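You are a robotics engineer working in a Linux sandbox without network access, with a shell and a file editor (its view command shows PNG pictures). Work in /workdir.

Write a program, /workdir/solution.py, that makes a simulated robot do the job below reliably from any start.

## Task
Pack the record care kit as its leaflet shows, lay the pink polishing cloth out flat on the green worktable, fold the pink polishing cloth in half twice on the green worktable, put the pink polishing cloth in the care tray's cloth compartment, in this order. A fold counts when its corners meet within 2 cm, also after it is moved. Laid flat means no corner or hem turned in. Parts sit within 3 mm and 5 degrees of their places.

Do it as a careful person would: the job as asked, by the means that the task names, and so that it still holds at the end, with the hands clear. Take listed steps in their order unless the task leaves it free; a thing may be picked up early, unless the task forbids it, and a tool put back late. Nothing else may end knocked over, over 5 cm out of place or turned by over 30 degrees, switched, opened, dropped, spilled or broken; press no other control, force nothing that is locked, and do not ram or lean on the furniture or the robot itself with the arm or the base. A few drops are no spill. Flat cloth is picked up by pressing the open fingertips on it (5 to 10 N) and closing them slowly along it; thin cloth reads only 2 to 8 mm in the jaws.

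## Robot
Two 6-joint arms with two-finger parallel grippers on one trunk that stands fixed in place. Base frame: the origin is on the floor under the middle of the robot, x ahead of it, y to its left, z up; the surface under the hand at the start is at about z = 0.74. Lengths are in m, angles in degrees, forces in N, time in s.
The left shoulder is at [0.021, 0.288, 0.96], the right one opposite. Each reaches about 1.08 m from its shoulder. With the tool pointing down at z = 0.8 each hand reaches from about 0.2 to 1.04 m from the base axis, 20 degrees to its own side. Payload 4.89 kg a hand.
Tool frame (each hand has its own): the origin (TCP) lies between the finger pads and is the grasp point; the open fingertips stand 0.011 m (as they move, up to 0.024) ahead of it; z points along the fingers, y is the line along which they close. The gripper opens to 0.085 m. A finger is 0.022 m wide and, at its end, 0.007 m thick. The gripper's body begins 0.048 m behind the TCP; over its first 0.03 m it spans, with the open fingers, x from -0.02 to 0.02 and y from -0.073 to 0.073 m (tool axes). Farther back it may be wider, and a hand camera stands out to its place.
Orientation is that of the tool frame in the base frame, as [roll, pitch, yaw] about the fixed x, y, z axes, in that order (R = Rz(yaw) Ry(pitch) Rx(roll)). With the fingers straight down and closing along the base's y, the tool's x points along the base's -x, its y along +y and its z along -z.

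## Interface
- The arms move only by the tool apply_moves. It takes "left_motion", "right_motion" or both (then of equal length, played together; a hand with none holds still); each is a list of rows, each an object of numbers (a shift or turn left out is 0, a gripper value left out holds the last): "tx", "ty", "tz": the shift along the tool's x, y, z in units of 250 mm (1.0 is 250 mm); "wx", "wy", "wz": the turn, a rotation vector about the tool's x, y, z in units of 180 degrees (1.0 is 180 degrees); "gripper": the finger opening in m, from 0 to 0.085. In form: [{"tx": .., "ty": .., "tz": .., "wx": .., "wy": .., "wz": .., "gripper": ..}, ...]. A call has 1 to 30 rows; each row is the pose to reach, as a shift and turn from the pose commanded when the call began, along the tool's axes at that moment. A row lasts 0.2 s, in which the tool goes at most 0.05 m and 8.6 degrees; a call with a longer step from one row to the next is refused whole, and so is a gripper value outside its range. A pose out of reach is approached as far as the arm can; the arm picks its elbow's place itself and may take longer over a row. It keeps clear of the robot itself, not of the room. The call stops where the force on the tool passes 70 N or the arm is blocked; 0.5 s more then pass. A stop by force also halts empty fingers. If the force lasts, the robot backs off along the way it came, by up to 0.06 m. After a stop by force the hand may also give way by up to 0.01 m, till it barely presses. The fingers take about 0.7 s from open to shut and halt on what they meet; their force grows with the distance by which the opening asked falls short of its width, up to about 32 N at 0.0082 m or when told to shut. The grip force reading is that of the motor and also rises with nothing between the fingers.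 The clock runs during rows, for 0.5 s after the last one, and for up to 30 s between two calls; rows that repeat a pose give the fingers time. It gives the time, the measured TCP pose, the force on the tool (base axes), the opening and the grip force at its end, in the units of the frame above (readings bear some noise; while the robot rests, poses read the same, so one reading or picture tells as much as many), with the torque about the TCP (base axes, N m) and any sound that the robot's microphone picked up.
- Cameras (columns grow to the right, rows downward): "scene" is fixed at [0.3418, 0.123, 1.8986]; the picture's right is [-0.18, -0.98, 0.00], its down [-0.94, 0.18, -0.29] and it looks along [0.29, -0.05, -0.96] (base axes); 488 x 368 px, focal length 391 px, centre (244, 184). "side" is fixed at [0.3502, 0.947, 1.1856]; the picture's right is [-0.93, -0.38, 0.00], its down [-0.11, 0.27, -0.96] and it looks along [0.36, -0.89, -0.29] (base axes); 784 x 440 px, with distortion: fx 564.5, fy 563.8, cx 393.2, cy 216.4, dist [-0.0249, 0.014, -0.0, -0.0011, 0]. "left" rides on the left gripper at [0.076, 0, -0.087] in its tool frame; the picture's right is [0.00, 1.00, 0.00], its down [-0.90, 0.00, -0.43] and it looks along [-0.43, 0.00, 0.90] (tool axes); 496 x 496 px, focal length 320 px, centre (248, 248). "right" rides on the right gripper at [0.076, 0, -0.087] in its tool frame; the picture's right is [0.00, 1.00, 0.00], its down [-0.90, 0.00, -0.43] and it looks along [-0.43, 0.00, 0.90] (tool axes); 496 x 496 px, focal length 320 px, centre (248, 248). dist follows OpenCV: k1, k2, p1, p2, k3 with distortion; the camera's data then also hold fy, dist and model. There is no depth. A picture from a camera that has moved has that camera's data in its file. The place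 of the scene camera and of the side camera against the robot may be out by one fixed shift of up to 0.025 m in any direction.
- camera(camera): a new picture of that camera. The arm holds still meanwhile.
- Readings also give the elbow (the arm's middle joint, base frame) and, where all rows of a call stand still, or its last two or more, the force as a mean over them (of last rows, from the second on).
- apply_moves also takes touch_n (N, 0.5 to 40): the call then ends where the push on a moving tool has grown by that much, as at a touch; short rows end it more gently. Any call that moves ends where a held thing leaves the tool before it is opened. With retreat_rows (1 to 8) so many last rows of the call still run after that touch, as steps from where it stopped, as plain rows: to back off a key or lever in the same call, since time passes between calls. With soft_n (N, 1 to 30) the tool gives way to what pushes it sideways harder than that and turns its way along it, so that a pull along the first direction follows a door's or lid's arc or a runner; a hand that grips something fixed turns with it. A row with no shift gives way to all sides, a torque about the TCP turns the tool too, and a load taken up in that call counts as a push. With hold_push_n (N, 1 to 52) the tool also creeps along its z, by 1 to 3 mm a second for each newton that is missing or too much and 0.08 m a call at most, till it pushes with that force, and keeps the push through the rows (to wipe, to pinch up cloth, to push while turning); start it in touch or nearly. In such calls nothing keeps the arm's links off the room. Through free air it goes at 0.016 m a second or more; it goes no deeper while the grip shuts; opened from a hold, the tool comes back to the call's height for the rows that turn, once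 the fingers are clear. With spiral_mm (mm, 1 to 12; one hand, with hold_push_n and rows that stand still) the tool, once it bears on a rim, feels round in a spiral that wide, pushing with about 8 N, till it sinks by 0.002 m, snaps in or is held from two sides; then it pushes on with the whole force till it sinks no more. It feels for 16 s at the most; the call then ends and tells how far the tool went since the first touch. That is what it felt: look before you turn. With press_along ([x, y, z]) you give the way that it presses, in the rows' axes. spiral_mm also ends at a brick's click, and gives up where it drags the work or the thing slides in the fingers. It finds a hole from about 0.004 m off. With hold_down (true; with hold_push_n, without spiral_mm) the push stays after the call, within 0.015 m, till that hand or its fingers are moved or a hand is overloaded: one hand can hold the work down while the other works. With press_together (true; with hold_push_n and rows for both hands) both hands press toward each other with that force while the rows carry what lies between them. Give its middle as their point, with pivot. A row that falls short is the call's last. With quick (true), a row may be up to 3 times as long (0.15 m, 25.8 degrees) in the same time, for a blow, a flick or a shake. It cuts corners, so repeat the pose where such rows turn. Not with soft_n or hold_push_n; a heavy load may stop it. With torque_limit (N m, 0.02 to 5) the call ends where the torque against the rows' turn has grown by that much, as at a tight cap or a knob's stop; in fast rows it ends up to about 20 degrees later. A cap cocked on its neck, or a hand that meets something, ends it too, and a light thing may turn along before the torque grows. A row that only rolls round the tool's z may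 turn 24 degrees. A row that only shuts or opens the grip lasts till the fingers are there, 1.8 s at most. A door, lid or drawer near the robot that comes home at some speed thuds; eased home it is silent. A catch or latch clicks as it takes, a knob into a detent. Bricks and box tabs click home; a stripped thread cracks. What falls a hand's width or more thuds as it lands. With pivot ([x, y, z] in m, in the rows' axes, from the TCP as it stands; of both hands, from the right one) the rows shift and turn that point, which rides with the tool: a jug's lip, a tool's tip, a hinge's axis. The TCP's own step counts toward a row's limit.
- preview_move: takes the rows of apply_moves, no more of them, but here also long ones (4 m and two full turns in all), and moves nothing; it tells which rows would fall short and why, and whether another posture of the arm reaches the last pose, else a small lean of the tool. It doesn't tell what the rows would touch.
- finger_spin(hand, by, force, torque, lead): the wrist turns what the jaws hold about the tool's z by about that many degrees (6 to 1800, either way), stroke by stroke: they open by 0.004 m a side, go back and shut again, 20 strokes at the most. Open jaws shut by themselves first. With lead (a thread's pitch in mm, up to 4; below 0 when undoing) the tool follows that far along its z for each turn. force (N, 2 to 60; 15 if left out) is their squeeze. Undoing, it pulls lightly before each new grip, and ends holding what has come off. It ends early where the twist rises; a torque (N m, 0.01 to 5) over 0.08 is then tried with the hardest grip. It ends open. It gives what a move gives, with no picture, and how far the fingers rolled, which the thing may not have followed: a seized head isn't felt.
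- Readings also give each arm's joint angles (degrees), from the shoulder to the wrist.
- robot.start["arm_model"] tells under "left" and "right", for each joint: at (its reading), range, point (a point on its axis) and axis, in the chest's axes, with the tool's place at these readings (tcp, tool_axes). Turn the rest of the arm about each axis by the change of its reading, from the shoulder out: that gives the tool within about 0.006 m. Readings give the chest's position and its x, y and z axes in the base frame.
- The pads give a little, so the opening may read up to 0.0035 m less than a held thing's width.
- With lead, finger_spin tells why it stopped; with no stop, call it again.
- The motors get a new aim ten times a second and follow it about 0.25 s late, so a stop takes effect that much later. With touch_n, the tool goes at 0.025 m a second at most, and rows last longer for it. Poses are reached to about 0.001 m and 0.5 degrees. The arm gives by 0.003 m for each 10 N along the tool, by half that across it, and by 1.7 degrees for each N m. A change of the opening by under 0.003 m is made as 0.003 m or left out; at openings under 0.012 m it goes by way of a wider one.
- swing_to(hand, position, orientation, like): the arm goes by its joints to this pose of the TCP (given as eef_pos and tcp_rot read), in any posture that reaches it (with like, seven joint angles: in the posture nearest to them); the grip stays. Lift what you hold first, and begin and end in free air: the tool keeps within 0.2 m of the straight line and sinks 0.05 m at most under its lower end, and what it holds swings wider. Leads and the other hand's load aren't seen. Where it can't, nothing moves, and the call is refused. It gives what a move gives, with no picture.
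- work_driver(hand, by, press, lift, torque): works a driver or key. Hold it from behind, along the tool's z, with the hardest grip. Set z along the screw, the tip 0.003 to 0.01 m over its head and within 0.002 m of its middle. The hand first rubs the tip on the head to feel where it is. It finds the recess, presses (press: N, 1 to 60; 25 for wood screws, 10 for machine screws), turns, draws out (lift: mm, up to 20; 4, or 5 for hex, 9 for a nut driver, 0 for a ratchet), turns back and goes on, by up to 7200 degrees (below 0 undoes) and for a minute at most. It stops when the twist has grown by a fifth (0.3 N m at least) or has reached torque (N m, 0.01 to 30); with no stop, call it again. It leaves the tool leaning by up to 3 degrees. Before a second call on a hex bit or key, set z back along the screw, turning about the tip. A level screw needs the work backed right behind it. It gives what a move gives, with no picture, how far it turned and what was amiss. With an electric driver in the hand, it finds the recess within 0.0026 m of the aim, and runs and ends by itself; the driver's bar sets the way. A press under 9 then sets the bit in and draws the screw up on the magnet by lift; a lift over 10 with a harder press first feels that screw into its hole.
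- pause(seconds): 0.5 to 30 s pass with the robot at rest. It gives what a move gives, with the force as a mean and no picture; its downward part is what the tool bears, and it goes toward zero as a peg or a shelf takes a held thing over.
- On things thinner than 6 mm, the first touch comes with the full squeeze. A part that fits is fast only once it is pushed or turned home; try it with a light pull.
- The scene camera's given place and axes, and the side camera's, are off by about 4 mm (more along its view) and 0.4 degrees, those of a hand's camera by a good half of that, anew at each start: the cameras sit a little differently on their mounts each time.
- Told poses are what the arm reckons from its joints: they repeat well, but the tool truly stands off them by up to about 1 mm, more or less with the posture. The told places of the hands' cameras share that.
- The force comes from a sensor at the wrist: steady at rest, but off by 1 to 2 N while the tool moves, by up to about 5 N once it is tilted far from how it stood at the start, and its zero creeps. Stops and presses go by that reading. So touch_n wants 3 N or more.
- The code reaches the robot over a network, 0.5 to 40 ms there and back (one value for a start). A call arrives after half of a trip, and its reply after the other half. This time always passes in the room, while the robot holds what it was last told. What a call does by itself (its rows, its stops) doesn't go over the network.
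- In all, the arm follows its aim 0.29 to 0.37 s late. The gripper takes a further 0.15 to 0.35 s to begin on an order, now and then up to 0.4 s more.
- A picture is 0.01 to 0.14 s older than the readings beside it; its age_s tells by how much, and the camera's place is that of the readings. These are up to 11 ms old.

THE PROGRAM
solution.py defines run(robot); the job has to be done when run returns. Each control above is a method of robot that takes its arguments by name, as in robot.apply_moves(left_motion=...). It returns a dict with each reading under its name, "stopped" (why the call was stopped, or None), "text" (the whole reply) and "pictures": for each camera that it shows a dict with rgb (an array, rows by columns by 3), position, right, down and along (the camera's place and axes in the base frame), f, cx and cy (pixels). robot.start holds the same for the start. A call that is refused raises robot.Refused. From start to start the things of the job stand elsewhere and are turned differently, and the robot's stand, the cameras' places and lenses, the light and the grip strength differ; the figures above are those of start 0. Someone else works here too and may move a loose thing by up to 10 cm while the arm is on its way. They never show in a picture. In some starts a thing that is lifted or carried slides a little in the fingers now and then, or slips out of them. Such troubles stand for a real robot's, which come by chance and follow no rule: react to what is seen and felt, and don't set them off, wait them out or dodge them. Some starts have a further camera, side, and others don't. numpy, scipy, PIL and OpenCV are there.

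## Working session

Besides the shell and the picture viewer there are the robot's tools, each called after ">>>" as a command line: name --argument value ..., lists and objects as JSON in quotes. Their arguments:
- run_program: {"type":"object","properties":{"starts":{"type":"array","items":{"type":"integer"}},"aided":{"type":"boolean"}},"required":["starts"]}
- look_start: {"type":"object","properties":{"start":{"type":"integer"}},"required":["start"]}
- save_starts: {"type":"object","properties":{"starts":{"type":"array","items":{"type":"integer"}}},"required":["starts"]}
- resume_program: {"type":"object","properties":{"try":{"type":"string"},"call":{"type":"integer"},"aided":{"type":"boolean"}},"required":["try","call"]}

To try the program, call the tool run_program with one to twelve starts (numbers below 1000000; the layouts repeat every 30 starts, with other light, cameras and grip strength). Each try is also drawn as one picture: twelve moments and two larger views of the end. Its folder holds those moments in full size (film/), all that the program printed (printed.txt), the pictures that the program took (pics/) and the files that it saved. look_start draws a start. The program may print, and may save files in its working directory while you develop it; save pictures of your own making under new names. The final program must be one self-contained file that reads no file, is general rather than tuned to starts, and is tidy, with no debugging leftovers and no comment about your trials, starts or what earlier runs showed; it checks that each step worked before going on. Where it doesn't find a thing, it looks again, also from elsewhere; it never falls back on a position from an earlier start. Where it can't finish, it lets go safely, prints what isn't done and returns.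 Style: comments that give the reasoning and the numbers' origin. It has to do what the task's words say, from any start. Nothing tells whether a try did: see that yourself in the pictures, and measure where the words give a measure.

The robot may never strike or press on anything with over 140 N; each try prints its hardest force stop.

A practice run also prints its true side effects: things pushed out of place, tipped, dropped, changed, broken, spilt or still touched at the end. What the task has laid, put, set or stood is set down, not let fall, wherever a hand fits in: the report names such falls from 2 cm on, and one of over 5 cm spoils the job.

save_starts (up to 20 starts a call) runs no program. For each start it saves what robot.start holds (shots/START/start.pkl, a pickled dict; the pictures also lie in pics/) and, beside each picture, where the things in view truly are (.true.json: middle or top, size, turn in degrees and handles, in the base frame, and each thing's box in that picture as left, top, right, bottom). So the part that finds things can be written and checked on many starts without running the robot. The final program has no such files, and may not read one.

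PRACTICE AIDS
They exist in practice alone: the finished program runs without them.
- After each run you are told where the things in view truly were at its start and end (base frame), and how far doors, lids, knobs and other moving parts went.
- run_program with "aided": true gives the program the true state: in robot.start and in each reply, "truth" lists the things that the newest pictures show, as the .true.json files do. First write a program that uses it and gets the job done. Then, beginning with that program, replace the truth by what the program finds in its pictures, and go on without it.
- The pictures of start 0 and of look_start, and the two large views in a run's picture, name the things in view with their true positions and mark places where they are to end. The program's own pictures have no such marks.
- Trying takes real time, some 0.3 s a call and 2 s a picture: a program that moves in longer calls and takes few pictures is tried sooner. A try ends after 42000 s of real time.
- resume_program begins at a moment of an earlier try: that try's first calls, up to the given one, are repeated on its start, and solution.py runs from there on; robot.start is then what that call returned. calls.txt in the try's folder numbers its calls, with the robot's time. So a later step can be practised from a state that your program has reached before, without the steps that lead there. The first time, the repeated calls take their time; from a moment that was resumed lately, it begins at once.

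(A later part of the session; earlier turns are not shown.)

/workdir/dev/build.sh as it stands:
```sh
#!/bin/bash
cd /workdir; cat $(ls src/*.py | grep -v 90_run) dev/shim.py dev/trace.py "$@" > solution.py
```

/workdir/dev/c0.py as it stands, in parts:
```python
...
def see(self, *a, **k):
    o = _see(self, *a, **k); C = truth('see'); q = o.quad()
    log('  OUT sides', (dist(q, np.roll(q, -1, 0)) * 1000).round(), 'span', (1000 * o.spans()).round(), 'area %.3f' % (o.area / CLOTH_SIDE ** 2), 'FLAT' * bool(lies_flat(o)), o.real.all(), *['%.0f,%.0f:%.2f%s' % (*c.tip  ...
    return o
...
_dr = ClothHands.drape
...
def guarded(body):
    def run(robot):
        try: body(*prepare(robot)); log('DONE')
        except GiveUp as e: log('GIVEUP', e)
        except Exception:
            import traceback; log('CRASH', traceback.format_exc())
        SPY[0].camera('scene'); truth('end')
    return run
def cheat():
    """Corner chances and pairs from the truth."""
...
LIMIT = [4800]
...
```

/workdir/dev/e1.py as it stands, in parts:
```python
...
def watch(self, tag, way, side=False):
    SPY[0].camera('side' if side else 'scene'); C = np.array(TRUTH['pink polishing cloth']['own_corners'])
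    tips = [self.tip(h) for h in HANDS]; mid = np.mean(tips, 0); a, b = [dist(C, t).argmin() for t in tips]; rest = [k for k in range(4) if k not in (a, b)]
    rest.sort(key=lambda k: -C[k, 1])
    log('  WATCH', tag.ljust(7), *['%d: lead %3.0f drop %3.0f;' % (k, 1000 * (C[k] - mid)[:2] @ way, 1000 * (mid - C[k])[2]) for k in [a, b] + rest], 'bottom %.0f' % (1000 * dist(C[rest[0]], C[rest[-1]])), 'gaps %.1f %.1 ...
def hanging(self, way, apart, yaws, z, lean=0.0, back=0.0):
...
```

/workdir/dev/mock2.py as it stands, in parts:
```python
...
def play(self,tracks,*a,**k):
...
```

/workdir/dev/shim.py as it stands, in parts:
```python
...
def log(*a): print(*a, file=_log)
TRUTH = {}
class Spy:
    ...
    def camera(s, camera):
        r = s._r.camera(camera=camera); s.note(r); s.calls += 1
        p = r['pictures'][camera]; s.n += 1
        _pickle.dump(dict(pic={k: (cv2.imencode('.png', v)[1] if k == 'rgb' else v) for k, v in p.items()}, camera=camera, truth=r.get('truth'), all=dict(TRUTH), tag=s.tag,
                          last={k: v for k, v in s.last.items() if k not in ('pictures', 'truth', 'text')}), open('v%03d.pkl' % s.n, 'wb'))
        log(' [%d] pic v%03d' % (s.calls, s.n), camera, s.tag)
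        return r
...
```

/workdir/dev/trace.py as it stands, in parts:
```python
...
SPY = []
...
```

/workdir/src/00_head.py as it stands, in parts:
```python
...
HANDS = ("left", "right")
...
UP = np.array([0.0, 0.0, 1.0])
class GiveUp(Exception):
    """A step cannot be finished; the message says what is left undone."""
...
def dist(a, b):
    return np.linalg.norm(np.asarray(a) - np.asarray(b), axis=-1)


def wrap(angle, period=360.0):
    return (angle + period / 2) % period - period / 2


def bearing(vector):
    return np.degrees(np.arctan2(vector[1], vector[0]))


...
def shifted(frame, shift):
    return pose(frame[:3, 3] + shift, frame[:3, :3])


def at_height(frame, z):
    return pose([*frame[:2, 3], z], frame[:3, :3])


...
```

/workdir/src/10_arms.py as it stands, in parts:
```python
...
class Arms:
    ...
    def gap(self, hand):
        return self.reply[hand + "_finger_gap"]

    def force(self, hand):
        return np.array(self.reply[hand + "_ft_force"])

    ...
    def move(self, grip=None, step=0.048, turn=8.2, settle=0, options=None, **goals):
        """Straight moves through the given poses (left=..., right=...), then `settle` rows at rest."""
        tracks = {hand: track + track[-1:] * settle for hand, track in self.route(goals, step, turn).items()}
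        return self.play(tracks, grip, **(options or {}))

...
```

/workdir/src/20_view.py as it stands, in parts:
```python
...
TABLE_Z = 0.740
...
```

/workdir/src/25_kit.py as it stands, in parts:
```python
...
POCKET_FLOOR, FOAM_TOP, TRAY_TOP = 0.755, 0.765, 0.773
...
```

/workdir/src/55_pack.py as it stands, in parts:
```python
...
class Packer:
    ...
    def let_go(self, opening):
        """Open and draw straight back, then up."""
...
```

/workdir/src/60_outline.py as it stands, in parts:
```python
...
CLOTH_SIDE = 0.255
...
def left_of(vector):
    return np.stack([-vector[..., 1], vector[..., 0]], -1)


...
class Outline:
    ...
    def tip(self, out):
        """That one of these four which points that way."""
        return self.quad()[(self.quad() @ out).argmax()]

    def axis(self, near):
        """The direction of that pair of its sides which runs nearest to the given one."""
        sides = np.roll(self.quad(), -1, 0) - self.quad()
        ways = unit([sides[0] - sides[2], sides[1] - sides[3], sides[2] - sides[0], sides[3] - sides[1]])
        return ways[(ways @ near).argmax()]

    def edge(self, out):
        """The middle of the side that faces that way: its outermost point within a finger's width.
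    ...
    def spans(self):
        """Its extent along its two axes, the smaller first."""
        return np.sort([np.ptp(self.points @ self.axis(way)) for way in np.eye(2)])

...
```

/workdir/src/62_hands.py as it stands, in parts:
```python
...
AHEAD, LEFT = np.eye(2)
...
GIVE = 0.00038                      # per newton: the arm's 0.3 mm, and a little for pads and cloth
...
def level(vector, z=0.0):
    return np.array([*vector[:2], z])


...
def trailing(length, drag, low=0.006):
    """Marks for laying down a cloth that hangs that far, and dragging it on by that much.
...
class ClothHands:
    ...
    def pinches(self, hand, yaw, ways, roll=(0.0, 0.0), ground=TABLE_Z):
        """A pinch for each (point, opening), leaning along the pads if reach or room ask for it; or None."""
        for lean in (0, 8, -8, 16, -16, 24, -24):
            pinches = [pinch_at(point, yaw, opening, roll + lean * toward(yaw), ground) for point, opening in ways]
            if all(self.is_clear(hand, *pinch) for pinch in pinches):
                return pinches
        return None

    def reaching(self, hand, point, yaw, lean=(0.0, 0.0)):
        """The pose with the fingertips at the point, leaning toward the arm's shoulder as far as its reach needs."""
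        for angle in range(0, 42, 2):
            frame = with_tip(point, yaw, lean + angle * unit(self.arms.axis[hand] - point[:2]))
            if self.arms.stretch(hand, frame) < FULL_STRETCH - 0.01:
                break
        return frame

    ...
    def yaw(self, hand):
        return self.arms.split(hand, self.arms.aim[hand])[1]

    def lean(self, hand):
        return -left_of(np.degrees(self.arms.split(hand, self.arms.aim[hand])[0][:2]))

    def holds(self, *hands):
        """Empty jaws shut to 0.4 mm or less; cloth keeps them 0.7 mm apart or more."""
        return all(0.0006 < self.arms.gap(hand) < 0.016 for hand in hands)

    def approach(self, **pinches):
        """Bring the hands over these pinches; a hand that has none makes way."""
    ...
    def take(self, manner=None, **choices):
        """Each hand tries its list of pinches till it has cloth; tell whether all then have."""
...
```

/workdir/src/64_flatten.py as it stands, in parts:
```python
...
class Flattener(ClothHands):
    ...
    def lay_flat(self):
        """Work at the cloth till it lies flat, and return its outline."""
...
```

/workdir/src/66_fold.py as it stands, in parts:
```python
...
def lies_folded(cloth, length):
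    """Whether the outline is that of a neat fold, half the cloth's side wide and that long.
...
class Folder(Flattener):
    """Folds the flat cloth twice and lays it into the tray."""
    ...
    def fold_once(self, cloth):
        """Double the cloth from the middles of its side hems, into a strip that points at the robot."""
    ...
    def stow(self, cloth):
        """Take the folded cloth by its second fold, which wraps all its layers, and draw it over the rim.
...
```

```bash
cd /workdir; for f in dev/g*.py dev/h?.py dev/f?.py dev/e?.py; do echo "== $f: $(grep -m3 -E '^\s*(\"\"\"|#|def )' $f | tr '\n' ' ' | cut -c1-200)"; done; ls runs | cut -d_ -f1 | uniq -c | tr '\n' ' '; grep -h -A40 '^> fold_twice' runs/*/log.txt | grep -o 'PINCH l [0-9]*,[0-9]* g[0-9]*' | grep -o 'g[0-9]*' | sort | uniq -c | tr '\n' ' '
```

```text
== dev/g1.py: # joint fit of tray geometry on the calibration views # profile of colour across each border, in the tray frame def prof(x0,y0,dx,dy,along,z): 
== dev/g10.py: 
== dev/g11.py: 
== dev/g2.py: # free fit of each pocket and rim line, given tray+mount from pockets only     def tray_recesses(f): return old(f)[:-2] 
== dev/g3.py: 
== dev/g4.py: 
== dev/g5.py: 
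== dev/g6.py: 
== dev/g7.py:     def __init__(s):     def can_reach(s,**k): return True     def move(s,**k): s.last=k; return True 
== dev/g8.py: 
== dev/g9.py: 
== dev/gp.py: 
== dev/gs.py: """gs.py PREFIX..: spreads by what was held""" 
== dev/h1.py: def raw(A, hand, rows): def trial(self, cloth, s, inset, force, opening): def body(r, f): 
== dev/h2.py: def raw(A, hand, rows, R):     def row(z, g): def trial(self, cloth, s, overlap, lean, force, opening=0.046): 
== dev/h3.py: def hang(f, z=0.285, x=0.413, **kw): def lay(f, marks, **kw): def body(r, f): 
== dev/f1.py: def lg2(self, *hands, **kw): def dr2(self, hands, *a, **kw): def body(r, f): 
== dev/f2.py: def dr2(self, hands, way, length, *a, **kw): def un(self, *a): SPY[0].camera('scene'); truth('before'); _un(self, *a) def sp(self, *a): SP[0] += 1; return _sp(self, *a) 
== dev/f3.py: def fold_twice(self, cloth): def drape(self, hands, way, length, drag, lean=0.0, ground=TABLE_Z, low=0.006): def body(r, f): 
== dev/f4.py: def trial(self, cloth, lean, inset, force, opening, rows): def body(r, f): 
== dev/fp.py: 
== dev/e1.py: def watch(self, tag, way, side=False): def hanging(self, way, apart, yaws, z, lean=0.0, back=0.0): def pause(self, s): self.arms.reply = SPY[0].pause(seconds=s) 
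== dev/e2.py: def finger(self, hand, point, way, lean=0.0, z=0.003): def above(frames, h): return {k: shifted(f, h * UP) for k, f in frames.items()} def stroke(self, hold, start, end, force): 
== dev/e3.py: def run(robot):     def both(x,z,T,**kw): b.go(left=([x,W[1]+0.105,z],T@Rl),right=([x,W[1]-0.105,z],T@Rr),**kw) 
== dev/e4.py: def run(robot):     def both(x,z,w,T=np.eye(3),**kw): return b.go(left=([x,W[1]+w/2,z],T@Rl),right=([x,W[1]-w/2,z],T@Rr),**kw) 
== dev/e5.py: def pinch2(b,hs,g=0.036,f=7,mid=(0.018,)): def run(robot):     def both(x,z,w,T=np.eye(3),**kw): return b.go(left=([x,W[1]+w/2,z],T@Rl),right=([x,W[1]-w/2,z],T@Rr),**kw) 
== dev/e6.py: def run(robot):     def arc(ts): return {h:[(a[h]+(e[h]-a[h])*(1-np.cos(t))/2+[0,(-0.008 if h=='left' else 0.008)*np.sin(t),0.085*np.sin(t)],b.cmd[h][1],None) for t in ts] for h in hs} 
== dev/e7.py: def run(robot):     def arc(ts): 
== dev/e8.py: def run(robot): 
      1 003       1 004       1 005       3 006       2 007       1 008       1 009       1 010       1 011       5 013       4 014       8 016       1 017       1 018       1 019       1 020       1 021       1 022       1 023       1 024       1 025       1 026       1 027       1 028       1 029       1 030       1 031       1 032       1 033      12 034      12 035      12 036      12 037       1 038       1 039      12 040       1 041       1 042       1 043       1 044       1 045      12 046       1 047       1 048      12 049       1 050       1 051       1 052      12 053      12 054      12 055      12 056      12 057      12 058      12 059      12 060       1 g36      40 g46      12 g47       5 g48       7 g50       1 g51       2 g53       5 g54       1 g55       6 g58       1 g59       4 g60       1 g61       7 g64       8 g66       1 g67       5 g70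       4 g71       4 g74       1 g75       2 g80       3 g81 grep: warning: stray \ before "
grep: warning: stray \ before "
grep: warning: stray \ before "
grep: warning: stray \ before "
grep: warning: stray \ before "
grep: warning: stray \ before "
grep: warning: stray \ before "
grep: warning: stray \ before "
grep: warning: stray \ before "
grep: warning: stray \ before "
grep: warning: stray \ before "
grep: warning: stray \ before "
grep: warning: stray \ before "
grep: warning: stray \ before "
grep: warning: stray \ before "
grep: warning: stray \ before "
grep: warning: stray \ before "
grep: warning: stray \ before "
grep: warning: stray \ before "
grep: warning: stray \ before "
grep: warning: stray \ before "
grep: warning: stray \ before "
grep: warning: stray \ before "
grep: warning: stray \ before "
grep: warning: stray \ before "
grep: warning: stray \ before "
grep: warning: stray \ before "
grep: warning: stray \ before "
grep: warning: stray \ before "
grep: warning: stray \ before "
grep: warning: stray \ before "
grep: warning: stray \ before "
grep: warning: stray \ before "
grep: warning: stray \ before "
grep: warning: stray \ before "
grep: warning: stray \ before "
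grep: warning: stray \ before "
grep: warning: stray \ before "
grep: warning: stray \ before "
grep: warning: stray \ before "
grep: warning: stray \ before "
grep: warning: stray \ before "
grep: warning: stray \ before "
grep: warning: stray \ before "
grep: warning: stray \ before "
grep: warning: stray \ before "
grep: warning: stray \ before "
grep: warning: stray \ before "
grep: warning: stray \ before "
grep: warning: stray \ before "
grep: warning: stray \ before "
grep: warning: stray \ before "
grep: warning: stray \ before "
grep: warning: stray \ before "
grep: warning: stray \ before "
grep: warning: stray \ before "
grep: warning: stray \ before "
grep: warning: stray \ before "
grep: warning: stray \ before "
grep: warning: stray \ before "
grep: warning: stray \ before "
grep: warning: stray \ before "
grep: warning: stray \ before "
grep: warning: stray \ before "
grep: warning: stray \ before "
grep: warning: stray \ before "
grep: warning: stray \ before "
grep: warning: stray \ before "
grep: warning: stray \ before "
grep: warning: stray \ before "
grep: warning: stray \ before "
grep: warning: stray \ before "
grep: warning: stray \ before "
grep: warning: stray \ before "
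grep: warning: stray \ before "
grep: warning: stray \ before "
grep: warning: stray \ before "
grep: warning: stray \ before "
grep: warning: stray \ before "
grep: warning: stray \ before "
grep: warning: stray \ before "
grep: warning: stray \ before "
grep: warning: stray \ before "
grep: warning: stray \ before "
grep: warning: stray \ before "
grep: warning: stray \ before "
grep: warning: stray \ before "
```

```bash
cd /workdir; for v in 037 040 046 049; do echo "=== $v"; sed -n '/def fold_twice/,/def [a-z_]*(self/p' src_v$v/66*.py | cut -c1-160 | head -24; done; python dev/sl.py 053 054 055 056 2>/dev/null | awk '$4>60' | cut -c1-170
```

```text
=== 037
    def fold_twice(self, cloth, out):
        """Scoop up the end of the doubled cloth that faces that way, and carry it over to the other end."""
        out = cloth.axis(out)
        edge, target = cloth.edge(out), cloth.edge(-out)
        if not self.take(10.0, left=self.scoop("left", edge, out, wrap(bearing(out) + 90, 180))):
            self.let_go("left")
            return False
        start, end = self.arms.aim["left"], level(target + 0.010 * out, TABLE_Z + 0.010)
        turn = next((turn for turn in (45, 30) if self.is_clear("left", *self.swing_over(start, end, turn, [1]), 0.025)), 15)
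        arc = self.swing_over(start, end, turn, np.arange(13) / 12)
        carried = self.arms.move(left=arc[1:7], settle=1) and self.holds("left")
        # Halfway over, pink where the end lay means that the lower layer has stayed behind.
        view = self.bench.look("left")
        patch = [edge - out * back + left_of(out) * aside for back in (0.012, 0.02) for aside in np.arange(-0.05, 0.051, 0.005)]
        pixels = view.project(np.insert(patch, 2, TABLE_Z, axis=1))
        self.stayed = (view.sample(pink_in(view).astype(np.float32), pixels).sum(), view.sees(pixels).sum())
        carried = carried and self.stayed[0] < 3
        if carried:
            carried = self.arms.move(left=arc[7:]) and self.holds("left")
            self.place = (3 * target + edge) / 4
        elif self.holds("left"):
            self.arms.move(left=arc[5::-1])
        self.let_go("left")
        return carried
=== 040
    def fold_twice(self, cloth):
        """Double the strip from the middles of its long sides: its fold on the right, its hems on the left.

        A pinch takes only the layer that it touches. So the right hand first draws the upper layer back,
        and the left one, leaning, sets the edges of its pads on the lip of the lower layer that then shows.
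        """
        out = cloth.axis(LEFT)
        heading, way = bearing(out), left_of(out)
        lip, fold = cloth.edge(out) - 0.0145 * out, cloth.edge(-out) + 0.017 * out
        left = self.pinches("left", heading - 180, [(lip, FOLD_OPENINGS[0])], 16 * out)
        right = self.pinches("right", heading, [(fold, FOLD_OPENINGS[0])])
        laid = left and right and self.approach(left=left[0], right=right[0]) and self.set_down(right=right[0])
        if laid:
            self.rub(["right"], -LIP * out, 6.0, hold_down=True)
            if self.set_down(left=left[0]):
                self.close(HANDS)
            laid = self.holds(*HANDS) and self.lift(HANDS, 0.03) and self.has_both_layers(lip, out)
            laid = laid and self.lay_doubled(heading, heading, way, self.spot + 0.12 * way)
        self.let_go(*HANDS)
        return laid

    def has_both_layers(self, lip, out):
=== 046
    def fold_twice(self, cloth):
        """Double the strip from the middles of its long sides: its fold on the right, its hems on the left.

        The pads overhang the edges, so that both layers rise. The right hand leans off to leave the wrists room.
        """
        out = cloth.axis(LEFT)
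        heading, way = bearing(out), left_of(out)
        hems, fold = cloth.edge(out) - 0.005 * out, cloth.edge(-out) + 0.009 * out
        left = self.pinches("left", heading - 180, [(hems, opening) for opening in FOLD_OPENINGS])
        right = self.pinches("right", heading, [(fold, opening) for opening in FOLD_OPENINGS], -5 * out)
        if self.take(FIRM_PRESS, left=left, right=right):
            self.lay_doubled(heading, heading, way, self.spot + 0.075 * way)
        self.let_go(*HANDS)

    def plan_stowing(self, tip, out):
=== 049
    def fold_twice(self, cloth):
        """Double the strip from the middles of its long sides: its fold on the right, its hems on the left.

        The pads overhang the edges, so that both layers rise. The right hand leans off to leave the wrists room.
        """
        out = cloth.axis(LEFT)
        heading, way = bearing(out), left_of(out)
        hems, fold = cloth.edge(out) - 0.005 * out, cloth.edge(-out) + 0.009 * out
        left = self.pinches("left", heading - 180, [(hems, opening) for opening in FOLD_OPENINGS])
        right = self.pinches("right", heading, [(fold, opening) for opening in FOLD_OPENINGS], -5 * out)
        if self.take(firmly=True, left=left, right=right):
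            self.lay_doubled(heading, heading, way, self.spot + 0.075 * way, drag=0.125)
        self.let_go(*HANDS)

    def plan_stowing(self, tip, out):
055 121 g 64 4.0 | strip -118 -116  118  118 | gath    4    4   13   14 | hz    0   -4 -213 -205 hx    0    0  -60  -63 | end    4  -13  -28 lat   -7   17   23 | err 45  
055 141 g 64 2.4 | strip -118 -123  123  120 | gath    5    3   12   13 | hz    0  -14 -212 -199 hx    0  -18  -55  -63 | end   -5    7   -2 lat  -10   19   19 | err 31 s
055 144 g 74 2.9 | strip -114 -118  117  116 | gath    6    7   13   13 | hz    0  -11 -215 -178 hx    0   -8  -45  -92 | end    2    9  -23 lat  -14   29   32 | err 53 s
055 171 g 64 2.9 | strip -120 -124  125  122 | gath    1    4   18   19 | hz    0  -51 -230 -187 hx    0   16  -35  -55 | end  -70  -29  -91 lat  -26   32   80 | err 121 
055 201 g 64 2.9 | strip -116 -118  117  107 | gath    8    2   13   13 | hz    0  -25 -241 -216 hx    0    2  -18  -12 | end  -19   24  -11 lat  -12   -3   -7 | err 44 s
055 283 g 74 2.3 | strip -116 -126  124  116 | gath    9   -2   16   19 | hz    0  -22 -241 -208 hx    0    7  -21  -37 | end    4   -2  -40 lat  -13   18   46 | err 73 s
055 313 g 74 2.7 | strip -115 -120  115  114 | gath    7    5    5    9 | hz    0  -13 -218 -188 hx    0   -3  -20  -38 | end   -8    7  -22 lat  -13   -3   34 | err 49 s
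055 343 g 74 2.3 | strip -114 -120  121  116 | gath    4    5   10   13 | hz    0    1 -247 -203 hx    0  -13  -26  -23 | end  -14   14  -29 lat   -7   -3   23 | err 50 s
055 373 g 64 2.9 | strip -118 -122  117   57 | gath   -1   -1   11   11 | hz    0  -21 -226 -204 hx    0   -3  -22  -36 | end   -4  -48  -70 lat   -6    8   19 | err 72 s
055 403 g 75 2.6 | strip -114 -128  122  115 | gath    6   -4   14   15 | hz    0   -1 -239 -192 hx    0   -2   10  -16 | end  -72   19  -56 lat -126  -96   27 | err 154 
055 433 g 64 3.1 | strip -120 -128  120  121 | gath    7   -4    1    2 | hz    0   -2 -241 -222 hx    0   -5  -33  -43 | end   -6   -7  -51 lat   -5    4   36 | err 63  
055 463 g 64 1.6 | strip -122 -127  126  122 | gath    5    1    5    6 | hz    0  -77 -252 -225 hx    0   36   -9  -78 | end  -61   17  -73 lat  -42  -14   17 | err 95  
056 122 g 66 4.3 | strip    1   -5    3    1 | gath   32   30   27   32 | hz    0   -2  -29  -11 hx    0    2  -17  -17 | end   -1   14   -7 lat   -3  -14   -0 | err 25 {
056 127 g 80 4.0 | strip   -1  -17    2    1 | gath   33   32   23   33 | hz    0    5  -26   -8 hx    0   -0  -20  -30 | end   -2   12  -10 lat   -1  -13   -1 | err 26 {
056 151 g 80 4.0 | strip    1   -5    3    3 | gath   32   29   24   33 | hz    0   -3  -22   -7 hx    0   -2  -18  -20 | end   -1   11   -7 lat   -2  -11   -0 | err 21 {
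056 152 g 66 4.0 | strip    2   -4    3    0 | gath   32   30   26   31 | hz    0   -7  -23   -7 hx    0    1  -14  -14 | end    2   13   -7 lat   -6  -16   -2 | err 24 {
056 157 g 81 4.2 | strip    1   -3    1    1 | gath   34   31   37   39 | hz    0   -2   -4   -3 hx    0    1  -11  -23 | end    0   -3  -31 lat   -2   -5    2 | err 32 {
056 231 g 81 4.0 | strip    3    0   -0   -1 | gath   35   33   32   51 | hz    0   -3  -11    7 hx    0    1  -17  -21 | end   -1   -3  -22 lat   -3    1    9 | err 25 {
056 261 g 81 4.0 | strip    1   -3    3    2 | gath   31   29   26   33 | hz    0   -5  -23   -5 hx    0    2  -14  -21 | end   -1    9  -15 lat   -2  -18   -0 | err 29 {
```

```bash
cd /workdir; cat dev/util.py dev/pc.py dev/sv.py | cut -c1-220; for r in runs/060_*; do echo $r $(grep -B2 -A0 '^> fold_twice' $r/log.txt | head -0) $(awk '/^> fold_once/&&!a{a=1;print "f1",n} /^> fold_twice/&&!b{b=1;print "f2",n} /^> stow/&&!c{c=1;print "st",n} /^ \[[0-9]+\]/{n=$1}' $r/log.txt); done; grep -c . runs/060_start421/calls.txt; tail -2 runs/060_start421/log.txt
```

```text
import pickle,glob,sys,numpy as np,cv2
def load(f):
    d=pickle.load(open(f,'rb')); d['pic']['rgb']=cv2.imdecode(d['pic']['rgb'],1); return d
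def views(run): return [load(f) for f in sorted(glob.glob(f'/workdir/runs/{run}/v*.pkl'))]
def sheet(ims,cols,path='/tmp/m.png',scale=1.0,labels=None):
    h=max(i.shape[0] for i in ims); w=max(i.shape[1] for i in ims); rows=-(-len(ims)//cols)
    out=np.zeros((rows*h,cols*w,3),'u1')
    for k,i in enumerate(ims):
        i=np.ascontiguousarray(i if i.ndim==3 else np.dstack([i]*3)).astype('u1').copy()
        if labels: cv2.putText(i,str(labels[k]),(3,13),0,.45,(255,255,0),1)
        out[k//cols*h:k//cols*h+i.shape[0],k%cols*w:k%cols*w+i.shape[1]]=i
    if scale!=1: out=cv2.resize(out,None,fx=scale,fy=scale,interpolation=cv2.INTER_AREA if scale<1 else cv2.INTER_CUBIC)
    cv2.imwrite(path,out[...,::-1])
"""pc.py cols RUN:n ... : crops round the fingertips of the picture's own hand"""
import sys,os; from util import *
ims=[];lab=[]
for a in sys.argv[2:]:
    run,n=a.split(':'); d=load(f'/workdir/runs/{run}/v{int(n):03d}.pkl'); im=d['pic']['rgb']
    c=im[255:435,158:338]; c=cv2.resize(c,(360,360),interpolation=cv2.INTER_CUBIC)
    g=c.astype(float); g=(g-np.percentile(g,1))/(np.percentile(g,99.5)-np.percentile(g,1))
    ims.append((255*np.clip(g,0,1)**0.8).astype('u1')); lab.append(f'{run} v{n}')
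sheet(ims,int(sys.argv[1]),labels=lab)
"""sv.py cols RUN:n,n@x,y,z ... : crops round a point, SPAN metres wide"""
import sys,os; from util import *
ims=[];lab=[]
for a in sys.argv[2:]:
    a,at=a.split('@'); run,ns=a.split(':')
    for n in ns.split(','):
        p=load(f'/workdir/runs/{run}/v{int(n):03d}.pkl')['pic']; im=p['rgb']
        P=np.array([float(x) for x in at.split(',')])-p['position']; z=P@p['along']; x=p['cx']+p['f']*(P@p['right'])/z; y=p['cy']+p['f']*(P@p['down'])/z
        s=390/(float(os.environ.get('SPAN',.24))*p['f']/z)
        im=cv2.warpAffine(im,np.array([[s,0,195-s*x],[0,s,195-s*y]]),(390,390),flags=cv2.INTER_CUBIC)
        ims.append((255*(im/255.)**0.8).astype('u1')); lab.append(f'{run[4:]} v{n}')
sheet(ims,int(sys.argv[1]),labels=lab)
runs/060_start110 f1 [96] f2 [112]
runs/060_start123 f1 [101] f2 [117] st [148]
runs/060_start124 f1 [96] f2 [112] st [134]
runs/060_start126 f1 [116] f2 [132] st [154]
runs/060_start140 f1 [97] f2 [113] st [144]
runs/060_start351 f1 [114] f2 [130] st [152]
runs/060_start421 f1 [119] f2 [135] st [157]
runs/060_start451 f1 [89] f2 [105] st [127]
runs/060_start883 f1 [108] f2 [124] st [146]
runs/060_start913 f1 [76] f2 [92]
runs/060_start94 f1 [102] f2 [118] st [149]
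runs/060_start96 f1 [106] f2 [122] st [143]
177
 [177] pic v043 scene 
CLOTH end 617,-6,20 619,-7,19 620,-9,16 618,-14,16 open 0.27 top 37 d 2 4 5 9 x 6 8
```

```bash
cd /workdir; cp -r src src_v060; cat > dev/k0.py <<'EOF'
import random as _random
RNG = _random.Random()
ORDER = [0, 1, 2, 3]; AX = [AHEAD]
def look_truth():
    SPY[0].camera('scene'); return np.array(TRUTH['pink polishing cloth']['own_corners']) * 1000, 1000 * (TRUTH['pink polishing cloth']['top_z'] - TABLE_Z)
def side(): SPY[0].camera('side' if 'side' in SPY[0].start.get('pictures', {'side': 1}) else 'scene')
def f0(a): return ' '.join('%4.0f' % x for x in a)
def strip_order(u):
    S, top = look_truth(); far = np.argsort(-S[:, :2] @ u)
    # the upper layer is the one whose corners are higher on average
    a, b = far[:2]; na = [k for k in far[2:] if (k - a) % 2][0]; nb = [k for k in far[2:] if k != na][0]
    ORDER[:] = [a, b, nb, na] if S[a, 2] + S[na, 2] > S[b, 2] + S[nb, 2] else [b, a, na, nb]
    return S[ORDER], top
def rec_strip(tag, u):
    S, top = strip_order(u); v = left_of(u)
    log('R', tag, 'far', f0([(S[1] - S[0])[:2] @ u, (S[1] - S[0])[:2] @ v]), 'near', f0([(S[2] - S[3])[:2] @ u, (S[2] - S[3])[:2] @ v]), 'z', f0(S[:, 2] - 740), 'top %.0f' % top, 'ord', ''.join(map(str, ORDER)))
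    return S
def rec(tag, u=None, cloth=None):
    u = AX[0] if u is None else u
    F, top = look_truth(); F = F[ORDER]; D = F - F[0]
    err = max(dist(a, b) for a in F for b in F)
    log('R', tag, '| al', f0(D[1:, :2] @ u), 'lat', f0(D[1:, :2] @ left_of(u)), 'dz', f0(D[1:, 2]), 'top %.0f' % top, '| err %.0f' % err, '' if cloth is None else 'spans %s' % (1000 * cloth.spans()).round())
    return err
def flat_and_strip(f):
    for _ in range(2):
        cloth = f.lay_flat()
        f.fold_once(cloth); cloth = f.see((0.34, 0.42, 0.48), TABLE_Z + 0.002)
        if lies_folded(cloth, CLOTH_SIDE): return cloth
        log('R badstrip')
    raise GiveUp('no strip')
def iron(f, hand, points, yaw, force=12.0, opening=0.022):
    """Press the fingertips down at each point."""
    for k, point in enumerate(points):
        p = f.pinches(hand, yaw, [(point, opening)])
        if not p: log('R noiron'); return
        if k == 0: f.approach(**{hand: p[0]})
        f.arms.move(**{hand: [at_height(f.arms.aim[hand], max(f.arms.aim[hand][2, 3], p[0].frame[2, 3] + 0.025)), shifted(p[0].frame, 0.025 * UP)]})
        f.arms.play({hand: [shifted(p[0].frame, h * UP) for h in (0.012, 0.004, 0.003 - GIVE * force, 0.003 - GIVE * force, 0.003 - GIVE * force, 0.003 - GIVE * force)]}, sprung=True)
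        log('  IRON', f.arms.force(hand))
        f.arms.move(**{hand: shifted(p[0].frame, 0.025 * UP)})
LIMIT[0] = 900
cheat()
EOF
cat > dev/k1.py <<'EOF'
def marks_for(name, H):
    if name == 'old': return trailing(H, 0.125), {}
    if name == 'brisk':
        return [(H + 0.012, 0.07), (H - 0.02, 0.14), (0.06, 0.19), (0.035, 0.22), (0.015, 0.24), (0.006, 0.255)], dict(step=0.13, turn=20.0, settle=1, options={'quick': True})
    top = H - 0.02
    return [(H + 0.012, 0.03), (H - 0.005, 0.08)] + [(0.006 + (top - 0.006) * h, 0.12 + 0.125 * (1 - h ** 1.5)) for h in np.linspace(1, 0, 7)] + [(0.006, 0.255)], {}
def body(r, f):
    global EDGE_PINCHES, STOW_REACH, OVER_THE_RIM
    EDGE_PINCHES, STOW_REACH = ((0.006, 0.040), (0.012, 0.050)), 0.043
    OVER_THE_RIM = OVER_THE_RIM[:-1] + ((STOW_REACH, OVER_THE_RIM[-1][1]),)
    iron1, iron2, opening = RNG.random() < 0.5, RNG.random() < 0.6, RNG.choice([0.062, 0.070, 0.080])
    log('R VAR', iron1, iron2, opening)
    cloth = flat_and_strip(f); SPY[0].tag = 'fold_twice'
    out = cloth.axis(LEFT); u = AX[0] = -left_of(out)
    rec_strip('strip', u)
    if iron1:
        fold = cloth.edge(-out) + 0.008 * out
        iron(f, 'right', [fold + s * u for s in (0.0, 0.05, 0.10, -0.05, -0.10)], bearing(out))
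        cloth = f.see((0.34, 0.42), TABLE_Z + 0.002); rec_strip('ironed', u); out = cloth.axis(LEFT)
    S = strip_order(u)[0]
    heading, way = bearing(out), left_of(out)
    hems, fold = cloth.edge(out) - 0.006 * out - 0.002 * u, cloth.edge(-out) + 0.009 * out
    left = f.pinches('left', heading - 180, [(hems, opening)]); right = f.pinches('right', heading, [(fold, opening)], -5 * out)
    if not f.take({'firmly': True}, left=left, right=right): raise GiveUp('not taken')
    T = look_truth()[0][ORDER]; ln = lambda X: abs((X[:, :2] - 1000 * hems) @ u)
    log('R pinch', '%.1f %.1f' % (1000 * f.arms.gap('left'), 1000 * f.arms.gap('right')), 'len', f0(ln(S) - 128), 'gath', f0(ln(S) - ln(T)))
    H = 0.097
    tips = {h: f.tip(h)[:2] for h in HANDS}; mid = (tips['left'] + tips['right']) / 2
    yaws = {h: f.yaw(h) for h in HANDS}; splay = {h: out * (f.lean(h) @ out) for h in HANDS}
    start = f.spot + 0.085 * way - 0.255 * way
    trials = [('old', 30), ('glide', 30), ('brisk', 30), ('glide', 48), ('glide', 10), ('brisk', 48)]
    RNG.shuffle(trials); trials.append(('glide', 40))
    for k, (name, lead) in enumerate(trials):
        def pose_at(h, c, z, l): return f.reaching(h, level(c + tips[h] - mid, TABLE_Z + z), yaws[h], splay[h] + l * way)
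        here = (f.tip('left')[:2] + f.tip('right')[:2]) / 2
        f.arms.move(step=0.03, settle=3, **{h: [pose_at(h, here + (0.4 if k else 0.3) * (start - here), H + 0.03, 0.5 * lead), pose_at(h, start, H + 0.03, lead)] for h in HANDS})
        if k in (0, 6): side(); rec('hang')
        marks, pace = marks_for(name, H)
        ok = _dr(f, HANDS, way, marks, lead, **pace)
        rec('lay %s%d %s' % (name, lead, 'ok' if ok else 'LOST'))
        if not f.holds(*HANDS): break
    f.place = f.spot; f.let_go(*HANDS)
    cloth = f.see((0.34, 0.42), TABLE_Z + 0.004); rec('free', cloth=cloth)
    if iron2:
        near = cloth.axis(-AHEAD); edge = cloth.edge(near) - 0.009 * near
        iron(f, 'right', [edge + s * left_of(near) for s in (0.04, 0.0, -0.04)], wrap(bearing(near), 180))
        cloth = f.see((0.34, 0.42), TABLE_Z + 0.004); rec('ironed', cloth=cloth)
    Folder.midway = lambda self, hand: None
    f.stow(cloth); cloth = f.see((0.30, 0.40), POCKET_FLOOR + 0.004); rec('stowed', LEFT, cloth)
run = guarded(body)
EOF
cat > dev/R.sh <<'EOF'
#!/bin/bash
for r in /workdir/runs/$1*; do echo "== ${r##*/} $(grep -o 'real [0-9]*/[0-9]*' $r/log.txt | tail -1)"; grep -E '^R |GIVEUP|CRASH|Error' $r/log.txt | sed 's/^R / /; s/   */ /g' | grep -E "${2:-.}"; done
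EOF
chmod +x dev/R.sh; dev/build.sh dev/c0.py dev/k0.py dev/k1.py; cat dev/mock2.py | head -60
```

```text
"""Dry run of the cloth code on drawn pictures: python dev/mock2.py [start]"""
import sys,os,runpy,numpy as np,cv2
sys.path.insert(0,'/workdir/dev'); from mock import *
n=int(sys.argv[1]) if len(sys.argv)>1 else 0; r=Robot(n); T={t['name']:t for t in r.truth}; os.makedirs('/tmp/mock',exist_ok=True); os.chdir('/tmp/mock')
G=runpy.run_path('/workdir/solution.py'); G=G['run'].__globals__
tx,ty=T['green worktable']['top'][:2]; C=np.array(T['pink polishing cloth']['own_corners'])[:,:2]
d=G['unit'](C[2]-C[3]); l=G['left_of'](d); a=C[3]; b=C[2]
shape=[np.array([a,a+.07*d-.0*l-.05*l, (a+b)/2-.04*l, b-.05*d-.05*l, b, b-.05*d+.05*l,(a+b)/2+.16*l,a+.05*d+.07*l])]
def cam(s,camera):
    p=dict(s.start['pictures'].get(camera,s.start['pictures']['scene']))
    if camera in s.p:
        R=s.R[camera]; p.update(position=s.p[camera]+R@[.076,0,-.087],right=R[:,1],down=R@[-.903,0,-.43],along=R@[-.43,0,.903])
        V=G['View'](p); im=np.zeros((496,496,3),'u1')+90
        P=V.on_plane(np.dstack(np.meshgrid(np.arange(496),np.arange(496))),.74)
        im[(P[...,0]>tx-.32)&(P[...,0]<tx+.27)&(abs(P[...,1]-ty)<.69)]=(117,136,114); im[(P[...,0]>tx-.29)&(P[...,0]<tx+.06)&(abs(P[...,1]-ty)<.2)]=(168,148,123)
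        cv2.fillPoly(im,[V.project(np.insert(shape[0],2,.759 if shape[0][:,1].mean()<ty+.2 else .742,axis=1)).clip(-3000,3000).round().astype('i4')],(135,60,80)); p['rgb']=im
    return dict(pictures={camera:p},truth=s.truth,stopped=None,text='')
Robot.camera=cam
def ts(self): self.packed=list(G["KIT"]); self.tray=G['pose']([*T['record care tray']['centre'][:2],0],G['spin'](G['UP'],T['record care tray']['yaw']))
G['Bench'].take_stock=ts; G['Bench'].track_tray=lambda s,*a: True
sq=np.array([[-1,-1],[1,-1],[1,1],[-1,1.]])
def after(cls,name,f):
    g=getattr(cls,name)
    def h(self,*a,**k): x=g(self,*a,**k); shape[0]=f(self,*a); return x
    setattr(cls,name,h)
def pulled(s,c,*a):
    a=s.landing; d=G['unit'](C[2]-a); l=G['left_of'](d); b=a+.25*d
    return np.array([a,a+.05*d-.05*l,b-.05*d-.05*l,b,b-.05*d+.05*l,(a+b)/2+.16*l,a+.05*d+.05*l])
F=G['Folder']; R=lambda a:G['spin'](G['UP'],a)[:2,:2].T; W=[0]
def wiped(s,*a): W[0]+=1; return s.spot+sq*([.118,.122] if W[0]<4 else .128)
after(F,'pull',pulled); after(F,'smooth',wiped); after(F,'spread',wiped); after(F,'fold_once',lambda s,*a:s.place+(sq*[.128,.064])@R(15)); after(F,'stow',lambda s,*a:s.place+sq*.064); after(F,'fold_twice',lambda s,*a:s.place+sq*.064@R(15))
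ST=[]; MS=[]; HD=[1]; pl=G['Arms'].play
def play(self,tracks,*a,**k):
    for h,t in tracks.items():
        m=max(self.stretch(h,f) for f in t); ST.append(round(m,3))
        if m>.99: G['log']('OVERSTRETCH',h,m)
    if G['SPY'][0].tag.startswith('fold_twice'):
        from scipy.spatial import cKDTree
        n=len(next(iter(tracks.values()))); gr=(a[0] if a else k.get('grip')) or {}
        for i in range(n):
            P=[G['apply'](tracks[h][i] if h in tracks else self.aim[h],G['hand_points'](round(max(self.gap(h),gr[h] if isinstance(gr.get(h),float) else 0),3))) for h in ('left','right')]
            HD.append(cKDTree(P[0]).query(P[1])[0].min()); MS.extend(round(self.stretch(h,t[i]),2) for h,t in tracks.items())
        G['log']('HD',round(min(HD[-n:]),3))
    return pl(self,tracks,*a,**k)
G['Arms'].play=play
os.environ['NOPACK']='1'; G['run'](r); print(n,'sim time',round(r.t),'max stretch',max(ST))
print('min stretch',min(MS),'least hand distance',round(min(HD),3))
```

```bash
cd /workdir; ls dev/k0.py dev/k1.py dev/R.sh; python dev/mock2.py 6; grep -E '^R |GIVEUP|CRASH|DONE|Error' /tmp/mock/log.txt | cut -c1-120 | head -30
```

```text
dev/R.sh
dev/k0.py
dev/k1.py
6 sim time 242 max stretch 0.949
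min stretch 0.25 least hand distance 0.006
R VAR False True 0.08
R strip far    4 -197 near  116   -6 z    1    1    1    1 top 56 ord 0213
R pinch 1.6 1.6 len   42   46   10 -107 gath    0    0    0    0
R hang | al    4  -32 -148 lat -197  -96  -90 dz    0    0    0 top 56 | err 197 
R lay glide10 ok | al    4  -32 -148 lat -197  -96  -90 dz    0    0    0 top 56 | err 197 
R lay glide30 ok | al    4  -32 -148 lat -197  -96  -90 dz    0    0    0 top 56 | err 197 
R lay brisk48 ok | al    4  -32 -148 lat -197  -96  -90 dz    0    0    0 top 56 | err 197 
R lay glide48 ok | al    4  -32 -148 lat -197  -96  -90 dz    0    0    0 top 56 | err 197 
R lay brisk30 ok | al    4  -32 -148 lat -197  -96  -90 dz    0    0    0 top 56 | err 197 
R lay old30 ok | al    4  -32 -148 lat -197  -96  -90 dz    0    0    0 top 56 | err 197 
R hang | al    4  -32 -148 lat -197  -96  -90 dz    0    0    0 top 56 | err 197 
R lay glide40 ok | al    4  -32 -148 lat -197  -96  -90 dz    0    0    0 top 56 | err 197 
R free | al    4  -32 -148 lat -197  -96  -90 dz    0    0    0 top 56 | err 197 spans [128. 255.]
R ironed | al    4  -32 -148 lat -197  -96  -90 dz    0    0    0 top 56 | err 197 spans [128. 255.]
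R stowed | al -189 -101 -125 lat  -55    6  120 dz    0    0    0 top 56 | err 197 spans [128. 129.]
DONE
```

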